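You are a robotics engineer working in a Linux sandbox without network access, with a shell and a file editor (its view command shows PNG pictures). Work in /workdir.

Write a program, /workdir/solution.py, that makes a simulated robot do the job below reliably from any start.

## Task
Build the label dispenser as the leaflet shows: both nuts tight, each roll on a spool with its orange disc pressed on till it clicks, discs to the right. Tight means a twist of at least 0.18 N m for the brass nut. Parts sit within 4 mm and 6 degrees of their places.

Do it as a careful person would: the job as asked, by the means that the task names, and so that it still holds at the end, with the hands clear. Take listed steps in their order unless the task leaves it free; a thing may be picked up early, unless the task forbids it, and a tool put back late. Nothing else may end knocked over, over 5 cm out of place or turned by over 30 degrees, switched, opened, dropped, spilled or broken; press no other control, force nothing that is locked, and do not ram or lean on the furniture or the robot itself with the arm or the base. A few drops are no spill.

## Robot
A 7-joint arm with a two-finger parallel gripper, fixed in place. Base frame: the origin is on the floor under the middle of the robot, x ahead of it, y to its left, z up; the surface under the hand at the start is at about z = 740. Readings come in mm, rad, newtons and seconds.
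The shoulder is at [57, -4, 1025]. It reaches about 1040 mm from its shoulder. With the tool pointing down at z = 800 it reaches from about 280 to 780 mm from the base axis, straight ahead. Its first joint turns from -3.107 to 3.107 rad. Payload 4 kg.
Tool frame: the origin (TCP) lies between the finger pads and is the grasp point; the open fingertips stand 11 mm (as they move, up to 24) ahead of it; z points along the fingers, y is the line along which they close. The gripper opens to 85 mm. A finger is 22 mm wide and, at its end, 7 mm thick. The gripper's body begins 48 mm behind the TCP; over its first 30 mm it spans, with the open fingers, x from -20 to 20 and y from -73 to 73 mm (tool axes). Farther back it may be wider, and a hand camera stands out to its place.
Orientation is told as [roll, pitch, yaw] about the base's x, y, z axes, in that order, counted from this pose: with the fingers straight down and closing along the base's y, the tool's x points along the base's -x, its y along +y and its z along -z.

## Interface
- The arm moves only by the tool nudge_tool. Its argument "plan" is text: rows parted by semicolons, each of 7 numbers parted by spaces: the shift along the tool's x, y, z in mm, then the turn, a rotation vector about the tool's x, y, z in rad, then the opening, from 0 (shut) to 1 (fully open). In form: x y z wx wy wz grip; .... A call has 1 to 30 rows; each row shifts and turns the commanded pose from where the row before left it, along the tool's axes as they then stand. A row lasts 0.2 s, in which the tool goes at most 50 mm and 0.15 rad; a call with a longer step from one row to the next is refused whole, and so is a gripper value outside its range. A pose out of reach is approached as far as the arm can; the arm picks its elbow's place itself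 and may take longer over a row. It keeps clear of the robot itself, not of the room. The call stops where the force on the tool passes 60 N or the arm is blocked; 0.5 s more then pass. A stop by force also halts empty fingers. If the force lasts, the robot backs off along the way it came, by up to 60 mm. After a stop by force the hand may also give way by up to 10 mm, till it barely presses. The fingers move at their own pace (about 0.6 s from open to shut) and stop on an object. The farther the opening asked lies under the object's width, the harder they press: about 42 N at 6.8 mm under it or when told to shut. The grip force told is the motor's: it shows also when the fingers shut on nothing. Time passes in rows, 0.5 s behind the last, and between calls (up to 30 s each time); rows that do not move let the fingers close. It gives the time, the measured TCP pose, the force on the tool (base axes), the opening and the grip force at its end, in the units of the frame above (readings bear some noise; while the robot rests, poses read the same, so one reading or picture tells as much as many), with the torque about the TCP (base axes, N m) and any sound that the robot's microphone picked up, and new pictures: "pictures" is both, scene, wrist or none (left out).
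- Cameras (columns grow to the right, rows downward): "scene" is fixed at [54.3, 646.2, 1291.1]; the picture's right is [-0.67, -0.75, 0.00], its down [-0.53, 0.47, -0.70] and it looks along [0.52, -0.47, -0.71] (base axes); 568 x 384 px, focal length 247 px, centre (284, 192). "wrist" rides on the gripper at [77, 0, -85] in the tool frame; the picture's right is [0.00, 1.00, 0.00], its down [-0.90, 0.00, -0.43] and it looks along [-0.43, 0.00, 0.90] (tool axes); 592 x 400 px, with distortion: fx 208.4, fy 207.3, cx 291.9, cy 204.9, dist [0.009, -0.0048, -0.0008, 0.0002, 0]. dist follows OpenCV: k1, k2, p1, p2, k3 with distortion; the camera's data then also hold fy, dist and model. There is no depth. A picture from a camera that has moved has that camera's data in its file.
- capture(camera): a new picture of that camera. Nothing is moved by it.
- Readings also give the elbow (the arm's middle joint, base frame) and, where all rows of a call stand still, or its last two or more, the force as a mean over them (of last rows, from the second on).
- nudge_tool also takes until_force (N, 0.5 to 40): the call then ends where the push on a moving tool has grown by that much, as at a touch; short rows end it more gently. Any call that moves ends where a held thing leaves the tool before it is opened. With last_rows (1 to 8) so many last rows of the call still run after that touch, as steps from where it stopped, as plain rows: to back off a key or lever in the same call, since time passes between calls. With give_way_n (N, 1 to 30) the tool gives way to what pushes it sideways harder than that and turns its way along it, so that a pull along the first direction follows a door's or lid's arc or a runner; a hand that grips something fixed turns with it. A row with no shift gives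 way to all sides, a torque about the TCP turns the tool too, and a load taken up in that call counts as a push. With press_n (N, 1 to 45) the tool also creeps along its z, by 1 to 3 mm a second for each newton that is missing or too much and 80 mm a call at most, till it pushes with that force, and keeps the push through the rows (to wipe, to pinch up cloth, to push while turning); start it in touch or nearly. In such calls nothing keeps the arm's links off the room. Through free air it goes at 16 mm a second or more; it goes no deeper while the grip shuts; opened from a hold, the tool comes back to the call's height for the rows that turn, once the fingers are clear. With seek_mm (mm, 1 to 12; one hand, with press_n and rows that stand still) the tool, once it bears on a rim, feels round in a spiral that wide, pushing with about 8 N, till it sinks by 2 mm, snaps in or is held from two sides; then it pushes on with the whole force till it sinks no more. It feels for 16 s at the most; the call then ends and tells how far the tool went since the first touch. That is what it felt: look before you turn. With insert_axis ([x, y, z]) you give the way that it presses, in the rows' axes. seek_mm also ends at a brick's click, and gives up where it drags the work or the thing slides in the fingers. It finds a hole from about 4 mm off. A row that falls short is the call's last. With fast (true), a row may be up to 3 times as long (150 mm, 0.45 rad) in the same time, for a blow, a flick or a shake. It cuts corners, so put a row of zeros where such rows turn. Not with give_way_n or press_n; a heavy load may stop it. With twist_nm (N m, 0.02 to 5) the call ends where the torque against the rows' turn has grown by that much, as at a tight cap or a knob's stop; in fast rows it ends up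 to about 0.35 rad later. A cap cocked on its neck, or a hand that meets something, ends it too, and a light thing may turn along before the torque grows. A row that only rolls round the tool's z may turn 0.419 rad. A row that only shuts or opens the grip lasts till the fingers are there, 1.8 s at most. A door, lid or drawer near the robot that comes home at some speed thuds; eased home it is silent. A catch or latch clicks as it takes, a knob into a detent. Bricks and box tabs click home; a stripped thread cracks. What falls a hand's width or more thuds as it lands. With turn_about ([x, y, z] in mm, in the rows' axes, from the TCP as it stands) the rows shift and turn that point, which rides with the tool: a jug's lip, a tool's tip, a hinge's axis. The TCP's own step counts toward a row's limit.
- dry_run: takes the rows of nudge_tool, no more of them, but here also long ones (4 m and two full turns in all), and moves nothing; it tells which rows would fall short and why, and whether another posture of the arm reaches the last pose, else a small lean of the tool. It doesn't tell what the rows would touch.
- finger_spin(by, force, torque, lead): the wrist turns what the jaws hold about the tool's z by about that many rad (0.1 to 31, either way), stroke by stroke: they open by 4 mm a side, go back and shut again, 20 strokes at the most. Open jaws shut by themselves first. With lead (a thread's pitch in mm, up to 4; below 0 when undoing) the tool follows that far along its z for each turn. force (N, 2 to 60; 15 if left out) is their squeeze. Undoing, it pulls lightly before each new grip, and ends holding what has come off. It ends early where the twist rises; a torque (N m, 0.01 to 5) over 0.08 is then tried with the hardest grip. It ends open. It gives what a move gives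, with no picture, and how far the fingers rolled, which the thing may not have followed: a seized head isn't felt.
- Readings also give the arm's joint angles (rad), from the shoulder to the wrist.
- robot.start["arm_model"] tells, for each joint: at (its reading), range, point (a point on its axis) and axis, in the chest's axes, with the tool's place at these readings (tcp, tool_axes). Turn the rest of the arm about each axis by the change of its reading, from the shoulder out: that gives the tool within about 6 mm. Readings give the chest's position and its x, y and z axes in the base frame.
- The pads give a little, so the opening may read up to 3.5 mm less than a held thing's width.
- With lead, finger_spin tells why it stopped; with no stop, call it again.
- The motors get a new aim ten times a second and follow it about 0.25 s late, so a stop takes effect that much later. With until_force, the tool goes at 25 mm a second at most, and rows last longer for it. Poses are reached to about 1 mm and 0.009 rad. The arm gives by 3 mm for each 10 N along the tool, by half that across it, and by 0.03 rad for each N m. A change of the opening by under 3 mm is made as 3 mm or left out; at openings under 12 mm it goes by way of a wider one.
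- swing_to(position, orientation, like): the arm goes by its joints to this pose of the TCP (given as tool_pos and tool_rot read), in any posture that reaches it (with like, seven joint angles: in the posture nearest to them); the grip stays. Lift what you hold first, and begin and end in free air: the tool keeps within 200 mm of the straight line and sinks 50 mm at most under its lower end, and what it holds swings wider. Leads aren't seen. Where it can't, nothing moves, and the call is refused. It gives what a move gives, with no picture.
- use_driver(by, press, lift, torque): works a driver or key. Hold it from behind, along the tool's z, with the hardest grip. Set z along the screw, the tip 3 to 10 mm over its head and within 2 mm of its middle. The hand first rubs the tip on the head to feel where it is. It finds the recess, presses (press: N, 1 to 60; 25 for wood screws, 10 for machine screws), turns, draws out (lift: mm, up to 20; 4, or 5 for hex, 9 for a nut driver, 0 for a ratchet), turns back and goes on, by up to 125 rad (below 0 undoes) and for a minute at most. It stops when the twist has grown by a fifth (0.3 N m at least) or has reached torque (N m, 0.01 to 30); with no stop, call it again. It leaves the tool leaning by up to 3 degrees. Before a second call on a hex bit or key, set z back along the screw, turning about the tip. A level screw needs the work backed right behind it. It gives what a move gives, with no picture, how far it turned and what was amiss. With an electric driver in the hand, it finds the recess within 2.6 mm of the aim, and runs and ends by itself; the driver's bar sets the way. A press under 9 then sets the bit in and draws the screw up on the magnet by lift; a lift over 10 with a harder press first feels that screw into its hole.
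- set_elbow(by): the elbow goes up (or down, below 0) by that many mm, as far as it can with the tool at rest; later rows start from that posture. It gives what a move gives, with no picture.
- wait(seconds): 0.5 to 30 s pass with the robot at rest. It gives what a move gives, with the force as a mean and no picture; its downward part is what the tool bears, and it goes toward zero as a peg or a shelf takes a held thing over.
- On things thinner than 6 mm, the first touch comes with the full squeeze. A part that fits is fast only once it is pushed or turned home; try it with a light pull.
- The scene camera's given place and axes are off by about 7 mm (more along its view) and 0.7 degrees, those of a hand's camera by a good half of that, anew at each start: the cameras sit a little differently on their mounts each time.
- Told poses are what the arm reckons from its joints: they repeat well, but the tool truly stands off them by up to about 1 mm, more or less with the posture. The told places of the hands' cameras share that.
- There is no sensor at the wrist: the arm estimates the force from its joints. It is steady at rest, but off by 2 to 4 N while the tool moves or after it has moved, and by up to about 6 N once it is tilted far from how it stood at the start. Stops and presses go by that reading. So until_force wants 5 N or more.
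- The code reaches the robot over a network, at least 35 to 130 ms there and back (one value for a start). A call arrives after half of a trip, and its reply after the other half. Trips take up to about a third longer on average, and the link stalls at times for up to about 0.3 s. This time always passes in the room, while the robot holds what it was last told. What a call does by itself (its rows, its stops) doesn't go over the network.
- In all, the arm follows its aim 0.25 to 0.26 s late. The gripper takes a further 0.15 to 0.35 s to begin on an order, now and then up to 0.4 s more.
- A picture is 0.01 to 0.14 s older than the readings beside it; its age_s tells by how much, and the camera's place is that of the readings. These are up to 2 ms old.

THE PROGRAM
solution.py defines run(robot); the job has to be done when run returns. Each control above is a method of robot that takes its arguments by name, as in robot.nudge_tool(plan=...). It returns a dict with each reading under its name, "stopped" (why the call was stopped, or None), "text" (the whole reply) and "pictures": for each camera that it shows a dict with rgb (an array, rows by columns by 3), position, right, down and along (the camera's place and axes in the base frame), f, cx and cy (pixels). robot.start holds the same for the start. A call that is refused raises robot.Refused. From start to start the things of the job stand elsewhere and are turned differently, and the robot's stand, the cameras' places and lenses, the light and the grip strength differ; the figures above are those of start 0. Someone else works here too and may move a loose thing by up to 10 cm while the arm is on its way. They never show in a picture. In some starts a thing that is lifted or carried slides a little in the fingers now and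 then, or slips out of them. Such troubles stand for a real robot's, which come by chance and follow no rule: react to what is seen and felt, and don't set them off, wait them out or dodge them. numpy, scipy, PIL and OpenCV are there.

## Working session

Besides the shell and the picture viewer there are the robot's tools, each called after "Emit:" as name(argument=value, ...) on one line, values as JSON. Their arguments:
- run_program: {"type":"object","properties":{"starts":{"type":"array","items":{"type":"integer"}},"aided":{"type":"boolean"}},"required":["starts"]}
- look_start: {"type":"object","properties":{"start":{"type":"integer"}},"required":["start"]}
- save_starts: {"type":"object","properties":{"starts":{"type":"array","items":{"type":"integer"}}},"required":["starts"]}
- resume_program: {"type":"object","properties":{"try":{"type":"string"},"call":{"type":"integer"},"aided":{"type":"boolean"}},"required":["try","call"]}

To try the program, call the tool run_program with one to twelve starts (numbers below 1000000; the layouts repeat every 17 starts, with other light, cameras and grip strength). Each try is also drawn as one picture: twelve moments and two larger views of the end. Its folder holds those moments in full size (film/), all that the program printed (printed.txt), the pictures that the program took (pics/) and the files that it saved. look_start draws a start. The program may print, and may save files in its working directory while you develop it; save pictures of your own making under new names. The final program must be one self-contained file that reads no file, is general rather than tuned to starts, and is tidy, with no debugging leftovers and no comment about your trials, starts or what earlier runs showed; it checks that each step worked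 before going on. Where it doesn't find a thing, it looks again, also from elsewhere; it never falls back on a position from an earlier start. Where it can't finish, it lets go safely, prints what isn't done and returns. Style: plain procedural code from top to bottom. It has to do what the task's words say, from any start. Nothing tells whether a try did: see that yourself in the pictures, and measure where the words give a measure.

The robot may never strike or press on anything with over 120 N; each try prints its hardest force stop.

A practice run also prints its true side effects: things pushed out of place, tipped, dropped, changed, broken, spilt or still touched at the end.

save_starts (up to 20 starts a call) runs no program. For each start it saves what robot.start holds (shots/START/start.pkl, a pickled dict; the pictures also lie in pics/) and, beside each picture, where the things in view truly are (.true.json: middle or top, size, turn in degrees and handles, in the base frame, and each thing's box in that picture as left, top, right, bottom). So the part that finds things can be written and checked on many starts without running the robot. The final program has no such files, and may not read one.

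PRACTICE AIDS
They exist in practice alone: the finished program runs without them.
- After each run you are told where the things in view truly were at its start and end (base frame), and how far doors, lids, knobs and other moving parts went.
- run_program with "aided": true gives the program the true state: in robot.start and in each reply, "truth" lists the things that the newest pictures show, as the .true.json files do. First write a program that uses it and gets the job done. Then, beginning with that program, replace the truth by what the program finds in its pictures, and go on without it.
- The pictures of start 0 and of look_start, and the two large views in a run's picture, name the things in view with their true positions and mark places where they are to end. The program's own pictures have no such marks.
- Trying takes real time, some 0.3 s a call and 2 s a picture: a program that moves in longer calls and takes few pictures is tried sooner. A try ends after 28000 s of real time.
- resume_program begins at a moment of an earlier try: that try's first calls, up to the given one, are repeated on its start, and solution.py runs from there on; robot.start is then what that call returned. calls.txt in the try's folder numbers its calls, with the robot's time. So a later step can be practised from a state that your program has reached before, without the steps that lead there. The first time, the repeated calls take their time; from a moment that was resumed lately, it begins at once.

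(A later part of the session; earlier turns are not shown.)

```bash
cd /workdir && cat src/e_motion.py src/f_find.py src/g_grips.py
```

```text
# ---------------------------------------------------------------- moving the arm

OPEN = 85.0
OVERHEAD = TABLE + 95           # above all the job's parts
WRIST = 310.0                   # from the wrist's middle joint to the TCP
NEAREST, FARTHEST = 262.0, 710.0  # the wrist's useful distances from the shoulder


class Trouble(Exception):
    """A step did not work; it may be tried again."""


class Unfinished(Exception):
    """The job cannot be finished."""


def note(reply):
    S["reply"], S["width"] = reply, reply["gripper_width"]
    S["tool"] = pose(reply["tool_pos"], Rotation.from_euler("xyz", reply["tool_rot"]).as_rotvec()) @ pose(turn=np.pi * Y)
    S["aim"] = S["tool"]
    S["clicked"] |= "click" in reply["text"]
    return reply


def hand(place, azimuth, lean=(0, 0, 0)):
    """The tool pointing down with its camera toward azimuth, then turned by lean."""
    return pose(place, lean) @ pose(turn=azimuth * Z) @ pose(turn=np.pi * X)


def lean_and_azimuth(T):
    lean = between(-Z, T[:3, 2])
    return lean, heading(apply(pose(turn=-lean), T[:3, 0]))


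def arm_to(T):
    """From the shoulder to the wrist, with the tool at T."""
    return T[:3, 3] - WRIST * T[:3, 2] - S["shoulder"]


def outward(place):
    return heading(place - S["shoulder"])


def turned_about(T, pivot, turn):
    return pose(pivot, turn) @ pose(-np.array(pivot)) @ T


def within_reach(T, pivot):
    """T, leant about pivot as little as it takes for the arm to get there."""
    for _ in range(120):
        arm = arm_to(T)
        if norm(arm) <= FARTHEST:
            break
        T = turned_about(T, pivot, 0.01 * np.cross(level(heading(arm)), Z))
    return T


def glide(start, goal, stride=45.0, roll=None):
    """Poses for a straight move that begins and ends softly."""
    (lean0, azimuth0), (lean1, azimuth1) = lean_and_azimuth(start), lean_and_azimuth(goal)
    roll = wrap(azimuth1 - azimuth0) if roll is None else roll
    length = max(norm(goal[:3, 3] - start[:3, 3]) / stride, np.hypot(norm(lean1 - lean0), roll) / 0.13)
    steps = np.ones(int(np.ceil(length)) + 1 if length > 0.3 else 1)
    steps[[0, -1]] = 0.5
    return [hand(start[:3, 3] + k * (goal[:3, 3] - start[:3, 3]), azimuth0 + k * roll, lean0 + k * (lean1 - lean0))
            for k in np.cumsum(steps) / steps.sum()]


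def nudge(poses, opening=None, **options):
    """Takes the tool through the poses, with one opening or one for each. Tells whether there was no stop."""
    openings = np.clip(np.broadcast_to(S["opening"] if opening is None else opening, len(poses)), 0, OPEN)
    S["opening"] = float(openings[-1])
    for first in range(0, len(poses), 30):
        some = poses[first:first + 30]
        steps = [inv(a) @ b for a, b in zip([S["aim"], *some], some)]
        rows = [" ".join(f"{v:.4f}" for v in (*step[:3, 3], *turn_of(step), width / OPEN))
                for step, width in zip(steps, openings[first:])]
        reply = note(S["robot"].nudge_tool(plan="; ".join(rows), **options))
        if S["held"] and S["opening"] == 0 and S["width"] < S["gripped width"] - 5:
            part, S["held"] = S["held"], None
            log('DROP', part['kind']); S['robot'].wait(seconds=1.5); pic(part['kind'].split()[-1])
            raise Trouble(f"the {part['kind']} slipped out of the fingers")
        if reply["stopped"] or "stopped in row" in reply["text"]:
            return False
        miss = inv(some[-1]) @ S["tool"]
        if norm(miss[:3, 3]) < 1.2:          # the arm scatters about its aim: follow only the mean
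            S["aim"] = some[-1] @ pose(0.3 * miss[:3, 3], 0.5 * turn_of(miss))
    return True


def off(T):
    """How far the tool is from T, with a turn counted at 100 mm from the TCP."""
    return max(norm(T[:3, 3] - S["aim"][:3, 3]), 100 * norm(turn_of(inv(T) @ S["aim"])))


def move(T, opening=None, within=15.0):
    """A straight move through free air, corrected until the tool is that near to T."""
    for _ in range(4):
        if not nudge(glide(S["aim"], T), opening):
            raise Trouble("the arm was stopped on its way")
        if off(T) < within:
            return
    if off(T) > within + 2:
        raise Trouble("the arm does not reach its aim")


def set_fingers(opening):
    nudge([S["aim"]], opening)


def overhead(T):
    """T, raised until the hand and what it holds pass over everything."""
    points = [corners(*box) for box in hand_boxes(S["opening"])]
    if S["held"]:
        points.append(features(placed(KINDS[S["held"]["kind"]][0], S["in hand"]), "edges")[:, :3])
    return shifted(T, max(OVERHEAD - apply(T, np.vstack(points))[:, 2].min(), 0) * Z)


def lift_elbow():
    arm, upper = arm_to(S["tool"]), np.array(S["reply"]["elbow"]) - S["shoulder"]
    if abs(upper @ level(heading(arm) + np.pi / 2)) > 70:
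        note(S["robot"].set_elbow(by=200))


def travel(goal, opening=None):
    """Up, across and down to goal, rolling the way that the last joint allows."""
    start = S["aim"]
    begin, end = overhead(start), overhead(goal)
    roll = wrap(lean_and_azimuth(goal)[1] - lean_and_azimuth(start)[1])
    now = lean_and_azimuth(start)[1] - heading(arm_to(start))
    joint = S["reply"]["joint angles"][6]
    then = joint + wrap(now - joint) + roll - wrap(heading(arm_to(goal)) - heading(arm_to(start)))
    if abs(then) > np.pi:
        roll -= 2 * np.pi * np.sign(then)
    poses = glide(start, begin, 25.0) + [overhead(T) for T in glide(begin, end, 40.0, roll)]
    for i, T in enumerate(poses):
        arm = arm_to(T)
        flat = norm(arm[:2])
        allowed = np.clip(flat, np.sqrt(max(NEAREST ** 2 - arm[2] ** 2, 0)), np.sqrt((FARTHEST + 8) ** 2 - arm[2] ** 2))
        poses[i] = shifted(T, (allowed - flat) * level(heading(arm)))
    if not nudge(poses, opening):
        raise Trouble("the arm was stopped on its way")
    lift_elbow()
    if off(end) > 15:
        move(end)
    if off(goal) > 5:
        move(goal)


def lower(T, beyond=0.0, step=2.5, force=6):
    """Sinks slowly to T and a little beyond, stopping at a touch. Gives the height left above T."""
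    nudge(glide(S["aim"], shifted(T, -beyond * Z), step), until_force=force)
    return S["tool"][2, 3] - T[2, 3]


def rise(by, opening=None):
    move(shifted(S["aim"], by * Z), opening, within=25)


def look():
    return make_view(S["robot"].capture(camera="wrist")["pictures"]["wrist"], S["width"])


def look_over(place, height, azimuth=None):
    """A picture from over a place on the table."""
    place = np.array([place[0], place[1], TABLE])
    T = within_reach(hand(place + height * Z, outward(place) if azimuth is None else azimuth), place)
    travel(T, None if S["held"] else OPEN)
    return look()


# ---------------------------------------------------------------- the base and the camera's mount

def base_in(view, middle, half):
    """The base's pose in a picture, its back away from the robot, or None."""
    for T in search(view, "base", pose(TABLE * Z), middle, half, 3):
        if T[:3, 1] @ (T[:3, 3] - S["shoulder"]) < 0:
            T = T @ pose(turn=np.pi * Z)
        T, quality = fit([view], BASE, T, (8, 8, 6, 0.015, 0.015, 0.04))
        if quality > 0.4 and colour_share([view], "base", T) > 0.4:
            return T
    return None


def calibrate(views, T):
    """Finds how the camera sits on the hand from views of the base. Gives the base's pose."""
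    spread = np.array([5, 5, 5, 0.02, 0.02, 0.02, 10, 10, 0.05])

    def changed(x):
        by = x * spread
        return nudged(T, pose(T[:3, 3]), (by[6], by[7], 0, 0, 0, by[8])), S["mount"] @ pose(by[:3], by[3:6])

    whole = [view for view in views if sees(view, T[:3, 3], 130)]
    each = [fit([view], BASE, T, (12, 12, 8, 0.02, 0.02, 0.03), reach=18) for view in whole]
    scans = [scan(view, BASE, own, 2, ()) for view, (own, quality) in zip(whole, each) if quality > 0.35]
    if len(scans) < 2:
        raise Trouble("the base is not seen well enough")
    for near in (4.0, 3.0, 2.5, 1.5, 1.0, 1.0):
        offset, strength = nearest_edges(scans, near)
        T, S["mount"] = changed(solve(lambda x: misfit(scans, *changed(x)) - offset, 9, strength, near / 2))
        scans = [s for s in (scan(view, BASE, T, 5, ()) for view in views) if s]
    return T


# ---------------------------------------------------------------- finding the loose parts

def sees(view, place, within=260):
    """Whether a place lies in the open, and that near to the spot the camera looks at."""
    return norm((place - aim_of(view))[:2]) < within and sample(view["free"], project(view, [place]))[0] > 0.9


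def aim_of(view):
    eye, along = view["told"][:3, 3], view["told"][:3, 2] - 0.15 * view["told"][:3, 1]
    return eye + along * (TABLE - eye[2]) / min(along[2], -0.3)


def pieces_of(part):
    return placed(KINDS[part["kind"]][0], part["T"])


def around(place, but=None, within=260):
    """The pieces of the known parts near a place."""
    return [piece for part in S["parts"] if part is not but and part is not S["held"]
            for piece in pieces_of(part) if norm(piece[1][:3, 3] - place) < within]


def judge(views, kind, T, others, play=4.0, reach=5):
    """Fits a part that rests on something. Gives its pose and a score for its outline and colour."""
    model, _, period = KINDS[kind]
    if kind == "spool":
        T, quality = fit(views, model, T, (play, play, 5, 0.33, 0.33, 0), pose(apply(T, 12 * Z)), others, 14)
        T, quality = fit(views, model, T, (2, 2, 2, 0.06, 0.06, 0), pose(apply(T, 12 * Z)), others, 4)
    else:
        spin = 0.01 * play if period or T[2, 2] < 0.9 else 0
        T, quality = fit(views, model, T, (play, play, 0, 0, 0, spin), others=others, reach=reach)
    return T, quality * colour_share(views, kind, T, others)


def clashes(kind, T, others):
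    """Whether a part at T would lie in one of the other pieces."""
    skin = features(placed(KINDS[kind][0], T), "skin")
    deep = skin[:, :3] - 2.5 * skin[:, 3:]
    return any(inside(name, apply(inv(at), deep)).mean() > 0.03 for name, at in others)


def restings(kind):
    """The poses in which a loose part is laid out."""
    return [pose((TABLE + {"rubber rod": 17, "steel rod": 17, "spool": 4}.get(kind, 0)) * Z)]


def candidates(views, kind, count, but=None, middle=None, half=230):
    """(score, pose) for the free places where the views show something like the part, best first."""
    found, tried = [], []
    for view in views:
        for lying in restings(kind):
            for T in search(view, kind, lying, aim_of(view) if middle is None else middle, half, count + 2):
                near = [v for v in views if v is view or sees(v, T[:3, 3])]
                others = around(T[:3, 3], but)
                if any(abs(inv(old) @ T - np.eye(4)).max() < 2 and old[:3, 0] @ T[:3, 0] > 0.99 for old in tried):
                    continue
                tried.append(T)
                if colour_share(near, kind, T, others) > 0.4 and not clashes(kind, T, others):
                    found.append(judge(near, kind, T, others)[::-1])
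    return sorted(found, key=lambda entry: -entry[0])


def register(views, kind, count):
    """Adds parts of a kind that the views show to the known parts, up to count in all."""
    for score, T in candidates(views, kind, count):
        if len(parts(kind)) < count and score > SURE and not clashes(kind, T, around(T[:3, 3])):
            add_part(kind, T)
            log('found', kind, xyz(T), round(score, 2))


def add_part(kind, T, on=None):
    S["parts"].append(dict(kind=kind, T=T, on=on))
    return S["parts"][-1]


def forget(*gone):
    S["parts"] = [part for part in S["parts"] if not any(part is other for other in gone)]


def parts(kind):
    return [part for part in S["parts"] if part["kind"] == kind]


def find_steel_rod(views):
    """The bright rod is faint, so it is first sought on the rack, beside the rubber rod."""
    for rubber in parts("rubber rod"):
        tries = []
        for side in (-1, 1):
            T = rubber["T"] @ pose(44 * side * Y)
            rack = rubber["T"] @ pose((0, 22 * side, -17))
            near = [view for view in views if sees(view, T[:3, 3])]
            tries.append((colour_share(near, "rack", rack, pieces_of(rubber) + placed(ROD, T)), T, rack, near))
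        share, T, rack, near = max(tries, key=lambda entry: entry[0])
        if share > 0.5:
            add_part("rack", rack)
            T, score = judge(near, "steel rod", T, around(T[:3, 3]), 3.0)
            if score > 0.2:
                add_part("steel rod", T)


SURE = 0.4
WANTED = {"red roll": 1, "yellow roll": 1, "blue roll": 1, "disc": 3, "nut": 2, "spool": 3, "holder": 1,
          "plate": 4, "bar": 1, "rubber rod": 1, "steel rod": 1, "unit": 0}


def missing():
    return [kind for kind, count in S["wanted"].items() if len(parts(kind)) < count]


def take_stock(views):
    for kind in missing():
        if kind == "steel rod" and not parts("rack"):
            find_steel_rod(views)
        if kind in missing():
            register(views, kind, S["wanted"][kind])


# ---------------------------------------------------------------- choosing a grip

ROUND = np.arange(0, 2 * np.pi, np.pi / 24)

# Per kind: the width between the fingers, the room they get beside it, the spot that they grip (toward the camera,
# up) and the lowest they may reach in the part's frame, the camera's azimuths, and the hand's tilts in degrees.
GRIPS = {
    "plate": (14.0, 9, (0, 44), 29, (np.pi / 2, -np.pi / 2), (0, 10, 18, 26, 34, 42, 50)),
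    "bar": (20.0, 10, (10, 8), 1.8, (0, np.pi), (20,)),
    "nut": (29.4, 10, (0, 9.5), 3, ROUND, (0, 7, 14, 20)),
    "rod": (10.0, 10, (4, 0), -7.5, (0, np.pi), (14, 22)),
    "spool": (24.4, 12, (0, 28), 15, ROUND, (0, 12, 24, 36, 46)),
    "roll": (51.6, 11, (0, 27), 13, ROUND, (0, 12, 22, 32, 42, 50)),
    "disc": (57.3, 10, (0, 14), 5, ROUND, (0, 8, 16, 24)),
    "unit": (51.6, 15, (0, 28.5), 13.5, ROUND, (58, 62, 66)),
    "press": (16.0, 0, (11, 16.5), 16.5, ROUND, (6, 14, 22, 30)),
}


def grip_data(part):
    return GRIPS[part["kind"].split()[-1]]


def grips(part):
    """Tool poses in the part's frame, in sets that the part's symmetry makes alike."""
    width, _, (out, up), low, azimuths, tilts = grip_data(part)
    for tilt in np.radians(tilts):
        depth = (up - low - 11 * np.sin(tilt)) / np.cos(tilt)
        alike = [hand(out * level(a) + up * Z, a, tilt * np.cross(level(a), Z)) @ pose((depth - fingertip(width)) * Z)
                 for a in azimuths]
        if "rod" in part["kind"]:
            alike = [pose(turn=roll * X) @ G for G in alike for roll in (0, -0.12, 0.12, -0.24, 0.24)]
        yield from [[G] for G in alike] if part["kind"] == "plate" else [alike]


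def map_ground():
    """How far each 10 mm cell of the table lies from the ground between the robot and the job's parts.
    Whatever else stands on the table stands beyond that ground."""
    unknown = np.ones((260, 260), np.uint8)
    for part in S["parts"]:
        points = np.vstack([features(pieces_of(part), "edges")[:, :2], S["shoulder"][:2]])
        cv2.fillConvexPoly(unknown, cv2.convexHull(np.int32(points / 10 + 130)), 0)
    S["ground"] = 10 * cv2.distanceTransform(unknown, cv2.DIST_L2, 5)


def arm_strain(T):
    """How near the arm comes to its limits with the tool at T and the elbow up."""
    arm = arm_to(T)
    reach = norm(arm)
    if not NEAREST <= reach <= FARTHEST + 1:
        return np.inf
    side = level(heading(arm) + np.pi / 2)
    forearm = apply(pose(turn=np.arccos((reach ** 2 + 314 ** 2 - 421 ** 2) / (2 * 314 * reach)) * side), arm / reach)
    bend = np.arccos(np.clip(forearm @ T[:3, 2], -1, 1))
    swivel = np.arctan2(T[:3, 2] @ side, T[:3, 2] @ np.cross(side, forearm))
    lean, azimuth = lean_and_azimuth(T)
    roll = abs(wrap(azimuth - heading(arm)))
    return (1.5 * norm(lean) + 0.3 * roll + 20 * max(roll - 2.2, 0) + 40 * max(bend - 1.8, 0) + 5 * max(0.35 - bend, 0)
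            + 6 * max(abs(swivel) - 1.9, 0) + 0.02 * max(reach - 680, 0))


def obstacle_points(place, but):
    pieces = around(place, but, 400)
    points = np.vstack([features(pieces, "edges")[:, :3], features(pieces, "skin")[:, :3]]) if pieces else np.zeros((0, 3))
    points = points[(np.linalg.norm(points - place, axis=1) < 230) & (points[:, 2] > TABLE + 3)]
    return points[np.unique(np.int32(points // 4), axis=0, return_index=True)[1]]


def room(T, opening, points):
    """The least gap between the points and the hand as it is lowered to T."""
    boxes = np.array(hand_boxes(opening), np.float32)
    tips = np.vstack([apply(T, corners(*box)) for box in boxes])
    points = points[points[:, 2] > tips[:, 2].min() - 12]
    local = np.float32(np.vstack([apply(inv(T), points - rise * Z) for rise in (0, 15, 35)]))
    gaps = [20.0, tips[64:, 2].min() - TABLE - 3]
    for i, (low, high) in enumerate(boxes):
        outside = np.maximum(low - local, local - high)
        outside = outside[outside.max(1) < 20]
        if len(outside):
            gap = np.linalg.norm(np.maximum(outside, 0), axis=1) + np.minimum(outside.max(1), 0)
            gaps.append(gap.min() - (3 if i >= 8 else 0))
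    return min(gaps)


def exposure(T):
    """How far the hand reaches out over unknown ground, low down."""
    tips = np.vstack([apply(T, corners(*box)) for box in hand_boxes(40)[3:]])
    cells = np.clip(np.int32(tips[:, :2] / 10 + 130), 0, 259)
    return max(0, (S["ground"][cells[:, 1], cells[:, 0]] - 0.4 * (tips[:, 2] - TABLE)).max())


def easiest(tools, opening, points, pivot=None):
    """(cost, index) of the easiest of the tool poses. With a pivot, the hand may lean about it to get there."""
    rough = []
    for T in tools:
        leant = T if pivot is None else within_reach(T, pivot)
        rough.append((arm_strain(leant) + 40 * norm(turn_of(inv(T) @ leant)) + 0.08 * exposure(leant), leant))
    best = (np.inf, 0)
    for index in np.argsort([cost for cost, _ in rough]):
        cost, T = rough[index]
        if cost < best[0]:
            gap = room(T, opening, points)
            best = min(best, (cost + (12 * np.exp(-gap / 3) if gap > 0 else 25 - 3 * gap), index))
    return best


def choose_grip(part, aim):
    """(cost, grip, grips alike) for taking the part from where it is to aim."""
    width, spare = grip_data(part)[:2]
    here, there = obstacle_points(part["T"][:3, 3], part), obstacle_points(aim[:3, 3], part)
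    best = (np.inf, None, None)
    for alike in grips(part):
        cost, index = easiest([part["T"] @ G for G in alike], width + spare, here)
        if cost < best[0]:
            cost += easiest([aim @ G for G in alike], width + 4, there, aim[:3, 3])[0]
            if cost < best[0]:
                best = (cost, alike[index], alike)
    return best
```

```bash
cd /workdir && cat src/h_skills.py
```

```text
# ---------------------------------------------------------------- keeping track

def load_of(anchor):
    return [part for part in S["parts"] if part["on"] is anchor]


def move_anchor(anchor, T):
    """Notes a new pose for the base or the holder, and so for all that stands on it."""
    change = T @ inv(anchor["T"])
    for part in [anchor, *load_of(anchor)]:
        part["T"] = change @ part["T"]


def follow(view, anchor, play):
    """Fits the base or the holder anew, up to play from where it was."""
    old, model = anchor["T"], KINDS[anchor["kind"]][0]
    load = [piece for part in load_of(anchor) for piece in pieces_of(part)]
    others = pieces_of(S["held"]) if S["held"] else []
    if anchor["kind"] == "holder":
        model = model + [(name, inv(old) @ T) for name, T in load]
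    else:
        others = others + load
    new, quality = fit([view], model, old, (play, play, 0, 0, 0, 0.003 * play), others=others, reach=int(3 + 2 * play))
    log('follow', anchor['kind'], xyz(new) - xyz(old), round(quality, 2))
    if quality < 0.3:
        raise Trouble(f"the {anchor['kind']} is not where it was")
    move_anchor(anchor, new)


def least_score(kind):
    return 0.2 if kind == "steel rod" else 0.33


def seen_again(view, part):
    """Fits a loose part where it was, or else seeks it close by. Tells whether the view shows it."""
    kind, place = part["kind"], part["T"][:3, 3]
    T, score = judge([view], kind, part["T"], around(place, part))
    log('again', kind, xyz(T) - xyz(part['T']), round(score, 2))
    if score < SURE:
        other_score, other = (candidates([view], kind, 1, part, place, 130) or [(0, None)])[0]
        log('sought', round(other_score, 2), None if other is None else xyz(other))
        if other_score > max(SURE, score + 0.1):
            T, score = other, other_score
    if score > least_score(kind):
        part["T"] = T
    return score > least_score(kind)


def vantage(part, grip):
    """A pose for looking at a part, turned as the grip is."""
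    length = np.ptp(features(KINDS[part["kind"]][0], "edges")[:, :3], axis=0).max()
    T = part["T"] @ grip @ pose((-20, 0, -45 - 0.3 * length))
    return within_reach(overhead(T), part["T"][:3, 3])


def alike_poses(a, b, kind, within):
    """Whether two poses of a part put its outline in the same place."""
    if KINDS[kind][2] == 0:
        points = np.array([(0, 0, 0), (0, 0, 50)])
    else:
        points = features(KINDS[kind][0], "edges")[:, :3]
    return np.linalg.norm(apply(a, points) - apply(b, points), axis=1).max() < within


# ---------------------------------------------------------------- taking and placing

def approach(part, aim):
    """Brings the open fingers to just above the part, making sure on the way that it is still there.
    Gives the grip and the grips alike."""
    kind, (width, spare) = part["kind"], grip_data(part)[:2]
    for _ in range(5):
        cost, grip, alike = choose_grip(part, aim)
        if grip is None:
            raise Trouble(f"the {kind} is out of reach")
        log('take', kind, xyz(part['T']), 'cost', round(cost, 1), 'tilt', round(np.degrees(norm(lean_and_azimuth(part['T'] @ grip)[0]))))
        before = part["T"]
        travel(vantage(part, grip), OPEN)
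        if not seen_again(look(), part):
            raise Trouble(f"the {kind} is not where it was")
        if not alike_poses(before, part["T"], kind, 6):
            continue
        T = part["T"] @ grip
        top = obstacle_points(T[:3, 3], None)
        top = top[np.linalg.norm(top[:, :2] - T[:2, 3], axis=1) < 70, 2].max()
        move(overhead(T), width + spare)
        move(shifted(T, (top + 6 - apply(T, corners(*hand_boxes(width)[0]))[:, 2].min()) * Z), within=1.5)
        close, score = judge([look()], kind, part["T"], around(T[:3, 3], part), 2.0)
        log('close', xyz(close) - xyz(part['T']), round(score, 2))
        if score > 0.6 * least_score(kind) and alike_poses(close, part["T"], kind, 4):
            part["T"] = close
            return grip, alike
    raise Trouble(f"the {kind} does not stay in its place")


def take(part, aim):
    """Grips the part in a way that suits its aim."""
    grip, alike = approach(part, aim)
    left = lower(part["T"] @ grip, step=5)
    log('left', round(left, 1), 'off', round(off(part["T"] @ grip), 1))
    if left > 2.5:
        raise Trouble(f"the fingers met something at the {part['kind']}")
    set_fingers(0)
    if not -4 < S["width"] - grip_data(part)[0] < 2:
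        raise Trouble(f"the {part['kind']} is not between the fingers")
    in_hand = inv(grip)
    in_hand[[0, 2], 3] = (inv(S["tool"]) @ part["T"])[[0, 2], 3]
    S.update({"held": part, "grip": grip, "alike": alike, "in hand": in_hand, "gripped width": S["width"]})
    part.update(on=None, home=part["T"])


def in_fingers(view, spread):
    """The held part's pose in the tool frame as the view shows it, and how well it is seen."""
    tool = view["tool"]
    spot = tool @ pose((fingertip(S["width"]) - 10) * Z)
    T, quality = fit([view], KINDS[S["held"]["kind"]][0], tool @ S["in hand"], spread, spot, reach=4 + int(2 * spread[2]))
    change = inv(spot) @ T @ inv(tool @ S["in hand"]) @ spot
    log('   in hand', S['held']['kind'], change[:3, 3], round(np.degrees(turn_of(change))[1], 1), round(quality, 2))
    return inv(tool) @ T, quality


def check_hold(view):
    """Finds out whether the held part has slid in the fingers, and where to."""
    still, quality = in_fingers(view, (1, 0.4, 0, 0, 0, 0.003))
    slid, slid_quality = in_fingers(view, (7, 0.6, 7, 0, 0.12, 0.005))
    if slid_quality > quality + 0.12 or not alike_poses(still, S["in hand"], S["held"]["kind"], 1.5):
        log('SLID')
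        still = slid
    S["in hand"] = still
    S["held"]["T"] = view["tool"] @ still


def bring(anchor, place, gap):
    """Carries the held part to gap above its place on the anchor, checks both by picture, and lines them up.
    Gives the tool's pose with the part in its place."""
    aim = anchor["T"] @ place
    points = obstacle_points(aim[:3, 3], S["held"])
    index = easiest([aim @ G for G in S["alike"]], S["width"] + 6, points, aim[:3, 3])[1]
    twin = S["alike"][index] @ inv(S["grip"])
    over = shifted(within_reach(aim @ twin @ inv(S["in hand"]), aim[:3, 3]), (gap + 12) * Z)
    if off(over) < 15:
        move(over)
    else:
        travel(over)
    view = look()
    check_hold(view)
    follow(view, anchor, 2.0)
    aim = anchor["T"] @ place
    seat = within_reach(aim @ twin @ inv(S["in hand"]), aim[:3, 3])
    move(shifted(seat, gap * Z), within=0.6)
    return seat


def insert(anchor, place, depth, caught):
    """Sets the held part into its place, depth below the opening's rim. Where it stops higher than caught above
    that place, it feels for the opening, then lifts, looks and tries again."""
    for _ in range(3):
        seat = bring(anchor, place, depth + 5)
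        left = lower(seat, 4.0)
        log('seated', round(left, 2))
        if left > 2.5:
            left = lower(seat, 4.0, force=10)
            log('pushed', round(left, 2))
        if left > caught:
            nudge([S["aim"]], press_n=9, seek_mm=4, insert_axis=(-S["aim"][2, :3]).tolist())
            left = S["tool"][2, 3] - seat[2, 3]
            log('sought', round(left, 2), S['tool'][:2, 3] - seat[:2, 3])
        if left <= caught:
            return
        move(shifted(seat, (depth + 17) * Z))
    raise Trouble(f"the {S['held']['kind']} does not go in")


def let_go(spare=6):
    """Opens the fingers a little and draws them up and clear."""
    part = S["held"]
    part["T"] = S["tool"] @ S["in hand"]
    set_fingers(S["gripped width"] + spare)
    S["held"] = None
    rise(35)


def confirm(part, anchor, place):
    """Checks by picture that the part lies in its place, and notes it there."""
    kind, near = part["kind"], (anchor["T"] @ place)[:3, 3]
    travel(within_reach(overhead(S["tool"] @ pose((-20, 0, -25))), near), OPEN)
    view = look()
    follow(view, anchor, 4.0)
    aim, model, others = anchor["T"] @ place, KINDS[kind][0], around(near, part)
    snug, quality = fit([view], model, aim, (1.5, 1.5, 1, 0, 0, 0.01), others=others, reach=4)
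    loose, loose_quality = fit([view], model, aim, (6, 6, 6, 0.07, 0.07, 0.05), others=others, reach=12)
    log('confirm', kind, (inv(aim) @ snug)[:3, 3], round(quality, 2), '|', (inv(aim) @ loose)[:3, 3], np.degrees(turn_of(inv(aim) @ loose)), round(loose_quality, 2))
    if loose_quality > quality + 0.12 and not alike_poses(loose, aim, kind, 4):
        part["T"] = loose
        raise Trouble(f"the {kind} sits askew")
    if quality < 0.25:
        raise Trouble(f"the {kind} is not in its place")
    part.update(T=aim, on=anchor)


def handiest(kind, aim):
    """The loose part of a kind that is easiest to take to aim."""
    loose = [part for part in parts(kind) if part["on"] is None or kind == "unit" and part["on"] is not S["base"]]
    if not loose:
        raise Trouble(f"no {kind} is in sight")
    return min(loose, key=lambda part: choose_grip(part, aim)[0])


def fit_part(kind, anchor, place, depth, caught):
    """Takes a part of a kind and sets it into its place on the anchor."""
    part = handiest(kind, anchor["T"] @ place)
    take(part, anchor["T"] @ place)
    insert(anchor, place, depth, caught)
    let_go()
    confirm(part, anchor, place)
    return part


# ---------------------------------------------------------------- the nuts

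NUT_CLEAR = 39.0        # the opening that lets the fingers swing round a nut
TIGHT = 0.22            # N m; the pads slip before they can do the thread harm


def stroke_poses(nut):
    """The tool's poses for one clockwise stroke on a nut. Upright, the camera keeps to the side, away from the
    leaflet; where the arm is too short for that, the hand leans back and swings round the nut."""
    centre = nut["T"][:3, 3]
    for tilt in np.radians((0, 10, 13, 16, 19, 22)):
        azimuth, sweep = (outward(centre), 1.5) if tilt else (heading(S["base"]["T"][:3, 1]) - 1.65, 2.0)
        depth = (5.5 - 11 * np.sin(tilt)) / np.cos(tilt) - fingertip(GRIPS["nut"][0])
        T = hand(centre + 9.5 * Z, azimuth, tilt * np.cross(level(azimuth), Z)) @ pose(depth * Z)
        poses = [turned_about(T, centre, angle * Z) for angle in np.linspace(sweep / 2, -sweep / 2, 6)]
        if max(norm(arm_to(T)) for T in poses) < FARTHEST + 4:
            break
    return poses, sweep


def screw(nut, turns):
    """Turns a nut down by so many turns, or until it resists twice with a tight nut's twist. Tells whether it did."""
    poses, sweep = stroke_poses(nut)
    log('sweep', sweep)
    travel(shifted(poses[0], 20 * Z), NUT_CLEAR)
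    move(shifted(poses[0], 15 * Z), within=1.0)
    if lower(poses[0]) > 2.5:
        raise Trouble("the fingers met something at the nut")
    left, at, firm, rows = turns * 2 * np.pi, 0, 0, 5
    while left > 0.15 and firm < 2:
        poses = stroke_poses(nut)[0]
        rows = min(rows, max(round(5 * left / sweep), 1))
        back = poses[:at][::-1] if at + rows > 5 else []
        at = 0 if back else at
        ahead = poses[at:at + rows + 1]
        nudge(back + ahead, [NUT_CLEAR] * len(back) + [0] * len(ahead), fast=True)
        gripped = S["reply"]
        set_fingers(NUT_CLEAR)
        if abs(gripped["gripper_width"] - GRIPS["nut"][0]) > 3:
            raise Trouble("the nut is not between the fingers")
        twist = gripped["wrist_torque"][2] - S["reply"]["wrist_torque"][2]
        pull = np.subtract(gripped["force"], S["reply"]["force"]) * (1, 1, 0)
        log('twist', round(twist, 2), 'pull', pull, 'left', round(left, 1))
        sunk = min(PITCH * rows * sweep / 5 / (2 * np.pi), nut["T"][2, 3] - TABLE - NUT_SEAT)
        nut["T"] = shifted(nut["T"], 0.1 * pull - sunk * Z)
        left, at, firm = left - rows * sweep / 5, at + rows, firm + (twist >= TIGHT)
        rows = 1 if twist > 0.5 * TIGHT else min(rows + 1, 5)
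    pic('nut')
    rise(35)
    return firm >= 2


def tighten(nut):
    if not screw(nut, (nut["T"][2, 3] - TABLE - NUT_SEAT) / PITCH + 3):
        raise Trouble("the nut does not get tight")
    x = STUD_X * np.sign((inv(S["base"]["T"]) @ nut["T"])[0, 3])
    confirm(nut, S["base"], pose((x, STUD_Y, NUT_SEAT)))


# ---------------------------------------------------------------- the spools

def note_seated_spools():
    holder = parts("holder")[0]
    for spool in parts("spool"):
        flange = apply(inv(holder["T"]) @ spool["T"], 10 * Z)
        if spool["T"][2, 2] > 0.995 and min(norm(flange - (x, 0, HOLE_FLOOR + 10)) for x in HOLES) < 3.5:
            spool.update(T=holder["T"] @ pose((*flange[:2], HOLE_FLOOR)), on=holder)


def seat_spools():
    """Stands each loose spool in a free hole of the holder."""
    holder = parts("holder")[0]
    while any(spool["on"] is None for spool in parts("spool")):
        taken = [(inv(holder["T"]) @ part["T"])[0, 3] for part in load_of(holder)]
        free = [x for x in HOLES if all(abs(x - other) > 20 for other in taken)]
        loose = [spool["T"][:3, 3] for spool in parts("spool") if spool["on"] is None]
        x = max(free, key=lambda x: min(norm(apply(holder["T"], x * X) - place) for place in loose))
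        fit_part("spool", holder, pose((x, 0, HOLE_FLOOR)), 8, 3)


def press_disc(disc, holder, place):
    """Pushes the disc down with a fingertip on either side of the spool's pin, till it clicks."""
    home = holder["T"] @ place
    tools = [home @ G for alike in grips(dict(kind="press")) for G in alike]
    T = tools[easiest(tools, GRIPS["press"][0], obstacle_points(home[:3, 3], disc))[1]]
    travel(shifted(T, 25 * Z), GRIPS["press"][0])
    move(shifted(T, 18 * Z), within=1.0)
    log('touch', lower(T))
    for force in (30, 40):
        if not S["clicked"]:
            log('press', force, lower(T, 16.0, 2.0, force), S['clicked'])
    rise(35)
    if not S["clicked"]:
        raise Trouble("the disc does not click")
    confirm(disc, holder, place)


def load_spool(colour):
    """Puts a roll and a disc on the foremost spool, which makes a unit of the three."""
    attempt(seat_spools)
    holder = parts("holder")[0]
    spool = min(parts("spool"), key=lambda spool: (inv(S["base"]["T"]) @ spool["T"])[1, 3])
    place = inv(holder["T"]) @ spool["T"]
    roll = attempt(fit_part, colour + " roll", holder, place @ pose(ROLL_SEAT * Z), 54, 20)
    S["clicked"] = False
    disc = attempt(fit_part, "disc", holder, place @ pose((DISC_SEAT + 3) * Z), 23, 12)
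    attempt(press_disc, disc, holder, place @ pose(DISC_SEAT * Z))
    forget(spool, roll, disc)
    add_part("unit", holder["T"] @ place, holder)
    for kind, change in (("spool", -1), (colour + " roll", -1), ("disc", -1), ("unit", 1)):
        S["wanted"][kind] += change
```

```bash
cd /workdir && cat src/y_start.py src/z_run.py dev_tail.py dev.py lg.sh sh.py; ls runs | tail -20; nproc; free -g
```

```text
# ---------------------------------------------------------------- looking round

# Places to look from, in the base's frame: x, y, height, and the camera's turn from the back.
STATIONS = ((0, -20, 220, 0), (-270, 20, 200, 0), (-240, -200, 170, 0), (0, -180, 170, 0),
            (-40, 0, 140, 1.5), (40, 0, 140, -1.5), (290, 50, 220, 0), (290, -130, 220, 0))
MORE_STATIONS = ((-300, 100, 230, 0), (-370, -90, 200, 0.8), (-120, -280, 170, 0), (150, -260, 170, 0),
                 (380, -200, 240, -0.8), (380, 40, 260, -0.5), (-150, -90, 150, 0.6), (170, -70, 160, -0.6))


def look_from(B, stations):
    views = []
    for x, y, height, turn in stations:
        place = apply(B, (x, y, 0))
        if norm((place - S["shoulder"])[:2]) > NEAREST - 40:
            views.append(look_over(place, height, heading(B[:3, 1]) + turn))
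    return views


def find_parts(views):
    """Finds the parts that are not known yet, looking from elsewhere too if the views do not show them all."""
    take_stock(views)
    for station in MORE_STATIONS:
        if missing():
            log('missing', missing())
            new = look_from(S["base"]["T"], [station])
            take_stock(new)
    if missing():
        raise Unfinished("not found: " + ", ".join(missing()))
    note_seated_spools()
    map_ground()


def survey():
    """Finds the base, sets up the hand's camera on it, and takes stock of the parts around it."""
    B = base_in(make_view(S["robot"].start["pictures"]["scene"]), (400, 100), 800)
    views = look_from(B, STATIONS)
    B = base_in(views[0], B[:3, 3], 80)
    S["base"] = add_part("base", calibrate(views, pose((*B[:2, 3], TABLE), heading(B[:3, 0]) * Z)))
    log('mount', S['mount'][:3, 3], np.degrees(turn_of(S['mount'])), 'base', xyz(S['base']['T']))
    find_parts(views)


def survey_again():
    """Checks the loose parts against new pictures and seeks those that have gone from their places."""
    views = look_from(S["base"]["T"], STATIONS)
    for part in list(S["parts"]):
        if part["on"] is None and part["kind"] not in ("base", "holder", "rack"):
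            near = [view for view in views if sees(view, part["T"][:3, 3])]
            part["T"], score = judge(near, part["kind"], part["T"], around(part["T"][:3, 3], part))
            if score < least_score(part["kind"]):
                log('gone', part['kind'], round(score, 2))
                forget(part)
    find_parts(views)


# ---------------------------------------------------------------- when a step goes wrong

def put_back():
    """Sets the held part down where it was taken from."""
    part = S["held"]
    T = within_reach(part["home"] @ inv(S["in hand"]), part["home"][:3, 3])
    travel(shifted(T, 20 * Z))
    lower(T, 8.0)
    let_go()


def free_hand():
    """Lets go of whatever is in the fingers and lifts them clear."""
    if S["held"]:
        try:
            put_back()
        except Trouble as trouble:
            print(trouble)
    set_fingers(S["width"] + 8)
    S["held"] = None
    nudge(glide(S["aim"], overhead(S["aim"]), 25.0))


def attempt(step, *details):
    """Does a step; if it goes wrong, frees the hand, looks round again and tries anew."""
    for _ in range(5):
        try:
            return step(*details)
        except Trouble as trouble:
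            print(f"Trying again: {trouble}.")
            log('TROUBLE', trouble)
            free_hand()
            survey_again()
    raise Unfinished("it went wrong five times")


# ---------------------------------------------------------------- the job

def begin(robot):
    S.update(robot=robot, mount=np.eye(4), opening=OPEN, held=None, clicked=False, parts=[], wanted=dict(WANTED))
    note(robot.start)
    joints = robot.start["arm_model"]["point"]
    S["shoulder"] = np.array(robot.start["chest position"]) + (*joints[0][:2], joints[1][2])
    S["eye"] = inv(S["tool"]) @ told_pose(robot.start["pictures"]["wrist"])


def fit_plates():
    for x in SLOTS[::-1]:
        attempt(fit_part, "plate", S["base"], pose((x, 0, SLOT_FLOOR)), 10, 2.5)


def fit_bar():
    attempt(fit_part, "bar", S["base"], pose((0, STUD_Y, BAR_SEAT)), 23, 14)


def fit_nuts():
    """The first nut stops short of the bar, which would tip up at its other end; then both are tightened in turn."""
    first = attempt(fit_part, "nut", S["base"], pose((-STUD_X, STUD_Y, NUT_START)), 4, 2.2)
    attempt(screw, first, (NUT_START - NUT_SEAT - 0.5) / PITCH)
    second = attempt(fit_part, "nut", S["base"], pose((STUD_X, STUD_Y, NUT_START)), 4, 2.2)
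    for nut in (second, first, second):
        attempt(tighten, nut)


def fit_rods():
    for kind, y in (("rubber rod", RUBBER_NOTCH), ("steel rod", STEEL_NOTCH)):
        attempt(fit_part, kind, S["base"], pose((0, y, 34.7)), 14, 7)


def fit_roll(colour, x):
    load_spool(colour)
    attempt(fit_part, "unit", S["base"], pose((x - 32.5, PIN_NOTCH, 54), np.pi / 2 * Y), 16, 8)


def run(robot):
    begin(robot)
    steps = [("finding the parts", survey), ("the side plates", fit_plates), ("the locking bar", fit_bar),
             ("the nuts", fit_nuts), ("the rods", fit_rods), ("the red roll", fit_roll, "red", -69),
             ("the yellow roll", fit_roll, "yellow", 0), ("the blue roll", fit_roll, "blue", 69)]
    try:
        while steps:
            steps[0][1](*steps[0][2:])
            log('DONE', steps[0][0])
            steps.pop(0)
        print("The dispenser is built.")
    except (Trouble, Unfinished, robot.Refused) as reason:
        print(f"Stopped ({reason}). Not done: {', '.join(step[0] for step in steps)}.")
        log('STOPPED', reason)
    free_hand()
    nudge(glide(S["aim"], within_reach(shifted(S["aim"], 60 * Z), S["aim"][:3, 3])), OPEN)


# ---------------------------------------------------------------- development only
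import pickle as _pickle, time as _time
np.set_printoptions(suppress=True, precision=2, linewidth=200)
_shots = []
_STD = ['stopped', 'text', 'clock', 'tool_pos', 'tool_rot', 'force', 'wrist_torque', 'gripper_width', 'grasp_force', 'joint angles', 'elbow', 'chest position', 'chest axes', 'pictures', 'truth', 'mean force', "joints allow a turn about the tool's z of"]
def log(*a):
    with open('log.txt', 'a') as f: print(*a, file=f)
def xyz(T): return np.r_[T[:3, 3], np.degrees(heading(T[:3, 0]))]
class _Spy:
    def __init__(self, robot): self.r = robot; _pickle.dump(robot.start, open('start.pkl', 'wb')); self.start = robot.start; self.Refused = robot.Refused; self.n = 0; self.k = -1
    def __getattr__(self, name):
        def call(**kw):
            import traceback
            where = '>'.join(f.name for f in traceback.extract_stack()[:-1] if f.name in globals() and f.name not in ('run', '_run', 'nudge', 'call'))
            self.n += 1
            try: r = getattr(self.r, name)(**kw)
            except Exception as e:
                log('#%d' % self.n, where, name, 'REFUSED', e); raise
            extra = [l for l in r['text'].split('\n') if l.split(':')[0] not in _STD and 'pics/' not in l and l.strip()]
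            if name == 'capture':
                _shots.append(dict(name=where, n=self.n, pic=r['pictures'][kw['camera']], width=S.get('width') if kw['camera'] == 'wrist' else None, truth=r.get('truth'), state=_state()))
                with open('shots.pkl', 'ab') as f: _pickle.dump(_shots.pop(), f)
                self.k += 1
                log('#%d' % self.n, where, 'PIC', self.k)
            else:
                opts = {k: v for k, v in kw.items() if k != 'plan'}
                rows = kw['plan'].count(';') + 1 if 'plan' in kw else name
                log('#%d' % self.n, where, rows, opts or '', 't%.0f' % r.get('clock', 0), r.get('tool_pos'), 'F', r.get('force'), 'M', r.get('wrist_torque'), 'w', r.get('gripper_width'), r.get('grasp_force'), 'q', np.round(r.get('joint angles', 0), 1), r['stopped'] or '' if not extra else '', ' | '.join(extra))
            return r
        return call
def _state():
    import copy
    return copy.deepcopy({k: v for k, v in S.items() if k not in ('robot', 'reply', 'views')})
_run = run
def run(robot):
    t = _time.time()
    _run(_Spy(robot))
    log('real', round(_time.time() - t), 'cpu', round(_time.process_time()))
def keep(name):
    _pickle.dump(_state(), open(name + '.pkl', 'wb')); log('KEPT', name, 'after call', S['robot'].n)
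def restore(robot, path):
    S.update(_pickle.load(open(path, 'rb'))); S['robot'] = robot
    note(robot.start if 'tool_pos' in robot.start else robot.wait(seconds=0.5))
def tr(name):
    t = S['reply'].get('truth') or []
    log('TRUTH', [(x['centre'], x['yaw'], x['tilt']) for x in t if name in x['name']])
def pic(name=''):
    r = S['robot'].capture(camera='wrist')
    log('TRUTH', [(*[int(c) for c in x['centre']], int(x['yaw']), x['tilt']) for x in r.get('truth') or [] if name in x['name']])
import glob, pickle, os
for _f in sorted(glob.glob('/workdir/src/[a-y]_*.py')): exec(compile(open(_f).read(), _f, 'exec'))
np.set_printoptions(suppress=True, precision=2, linewidth=170)
def load(run): return pickle.load(open(glob.glob(f'/workdir/runs/{run}*/shots.pkl')[0], 'rb'))
def over(view, model, T, sc=3, crop=None, others=(), gamma=0.7):
    im = cv2.resize((255*(view['rgb'][:, :, ::-1]/255.)**gamma).astype('uint8'), None, fx=sc, fy=sc, interpolation=cv2.INTER_CUBIC)
    e = outline(placed(model, T), camera(view)[:3, 3], others); a = project(view, e[:, :3]); fr = sample(view['free'], a) > 0.9 if len(a) else []
    b = project(view, e[:, :3] + e[:, 3:]*0.3) - a; b /= np.linalg.norm(b, axis=1, keepdims=True) + 1e-9; a = (a + 0.5)*sc - 0.5
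    for q, t, f in zip(a, b, fr):
        if abs(q).max() < 5000: cv2.line(im, tuple(np.int32(np.round((q - t*1.5)*16))), tuple(np.int32(np.round((q + t*1.5)*16))), (0, 0, 255) if f else (255, 0, 0), 1, cv2.LINE_AA, 4)
    if crop and len(a):
        w, h = crop if isinstance(crop, tuple) else (crop, crop); half = np.array([w, h])//2
        c = np.clip(np.median(a, 0).astype(int), half, np.array(im.shape[1::-1]) - half); im = im[c[1]-half[1]:c[1]+half[1], c[0]-half[0]:c[0]+half[0]]
    return im.copy()
def label(im, t): cv2.putText(im, str(t), (3, 14), 0, 0.45, (0, 255, 255), 1); return im
def out(ims, cols, f='/workdir/tmp/a.png'):
    h = max(i.shape[0] for i in ims); w = max(i.shape[1] for i in ims)
    ims = [cv2.copyMakeBorder(i, 0, h-i.shape[0], 0, w-i.shape[1], cv2.BORDER_CONSTANT) for i in ims]
    while len(ims) % cols: ims.append(np.zeros_like(ims[0]))
    cv2.imwrite(f, np.vstack([np.hstack(ims[i:i+cols]) for i in range(0, len(ims), cols)]))
def one(name): return [(name, np.eye(4))]
def at(x, y, z, yaw=0): return pose((x, y, z), np.radians(yaw)*Z)
def xyz(T): return np.r_[T[:3, 3], np.degrees(heading(T[:3, 0]))]
def tune(name, make, P, cases, steps=(0.8, 0.4, 0.2, 0.1), spread=(1, 1, 0, 0, 0, 0)):
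    """cases: [views, T, others]"""
    P = dict(P)
    def score(P):
        SHAPES[name] = make(**P); tot = 0; n = 0
        for views, T, others in cases:
            for v in views:
                s = scan(v, one(name), T, 3, others)
                if s: tot += (s['strength']*np.exp(-0.5*(s['offset']/0.6)**2)).max(1).sum(); n += len(s['at'])
        return tot/n
    for st in steps:
        SHAPES[name] = make(**P)
        for c in cases: c[1], q = fit(c[0], one(name), c[1], spread, others=c[2], reach=4)
        best = score(P)
        for rep in range(2):
            for k in P:
                for d in (st, -st):
                    while True:
                        Q = dict(P); Q[k] = round(Q[k] + d, 2); s = score(Q)
                        if s > best: best, P = s, Q
                        else: break
    SHAPES[name] = make(**P); print(name, round(best, 3), P, [xyz(c[1]) for c in cases]); return P
import json, time
def truth(s): return json.load(open(f'/workdir/shots/{s % 17}/pics/000_scene.true.json'))['things']
def shots(run, start=''):
    f = open(sorted(glob.glob(f'/workdir/runs/{int(run):03d}_start{start if start != "" else "*"}/shots.pkl'))[0], 'rb'); o = []
    while True:
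        try: o.append(pickle.load(f))
        except EOFError: return o
def vw(s):
    S['eye'] = s['state'].get('eye', pose((76.6, 0, -84.3), -0.4451 * Y) @ pose(turn=np.pi / 2 * Z))
    return make_view(s['pic'], s['width'])
log = print
def plain(s, sc=1.0, t=''):
    return label(cv2.resize((255*(s['pic']['rgb'][:, :, ::-1]/255.)**0.75).astype('uint8'), None, fx=sc, fy=sc, interpolation=cv2.INTER_AREA if sc < 1 else cv2.INTER_CUBIC), t)
#!/bin/bash
# lg.sh run start [from] [to]: compact log ; no from: only notes
f=$(ls /workdir/runs/$(printf %03d $1)_start$2/log.txt)
if [ -z "$3" ]; then grep -v '^#' $f | grep -v "^[a-z_ ]*: " | cut -c1-${W:-170}; else awk -v a=$3 -v b=${4:-99999} '/^#/{n=substr($1,2)+0} n>=a&&n<=b' $f | sed "s/ *|* *joints allow[^]]*]//g; s/ *|* *mean force: [^]]*]//g; s/ | [a-z 0-9']*\*//g" | sed 's/fit_part>//; s/attempt>//; s/the force on the tool changed by as much as was asked; the commanded pose now lies on the ro[a-z ,]*/TOUCH/g' | cut -c1-${W:-230}; fi
import sys
from dev import *
# sh.py run start scale cols idx...
sh = shots(sys.argv[1], sys.argv[2]); idx = [int(i) for i in sys.argv[5:]] or range(len(sh))
out([plain(sh[i], float(sys.argv[3]), f"{i} {sh[i]['name'][-40:]}") for i in idx], int(sys.argv[4]))
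010_start24
010_start25
010_start26
010_start27
010_start29
010_start30
010_start32
011_start17
012_start17
013_start17
014_start17
014_start19
015_start17
015_start34
015_start36
015_start53
016_start17
016_start20
016_start21
016_start53
2
               total        used        free      shared  buff/cache   available
Mem:               3           0           3           0           0           3
Swap:              0           0           0
```

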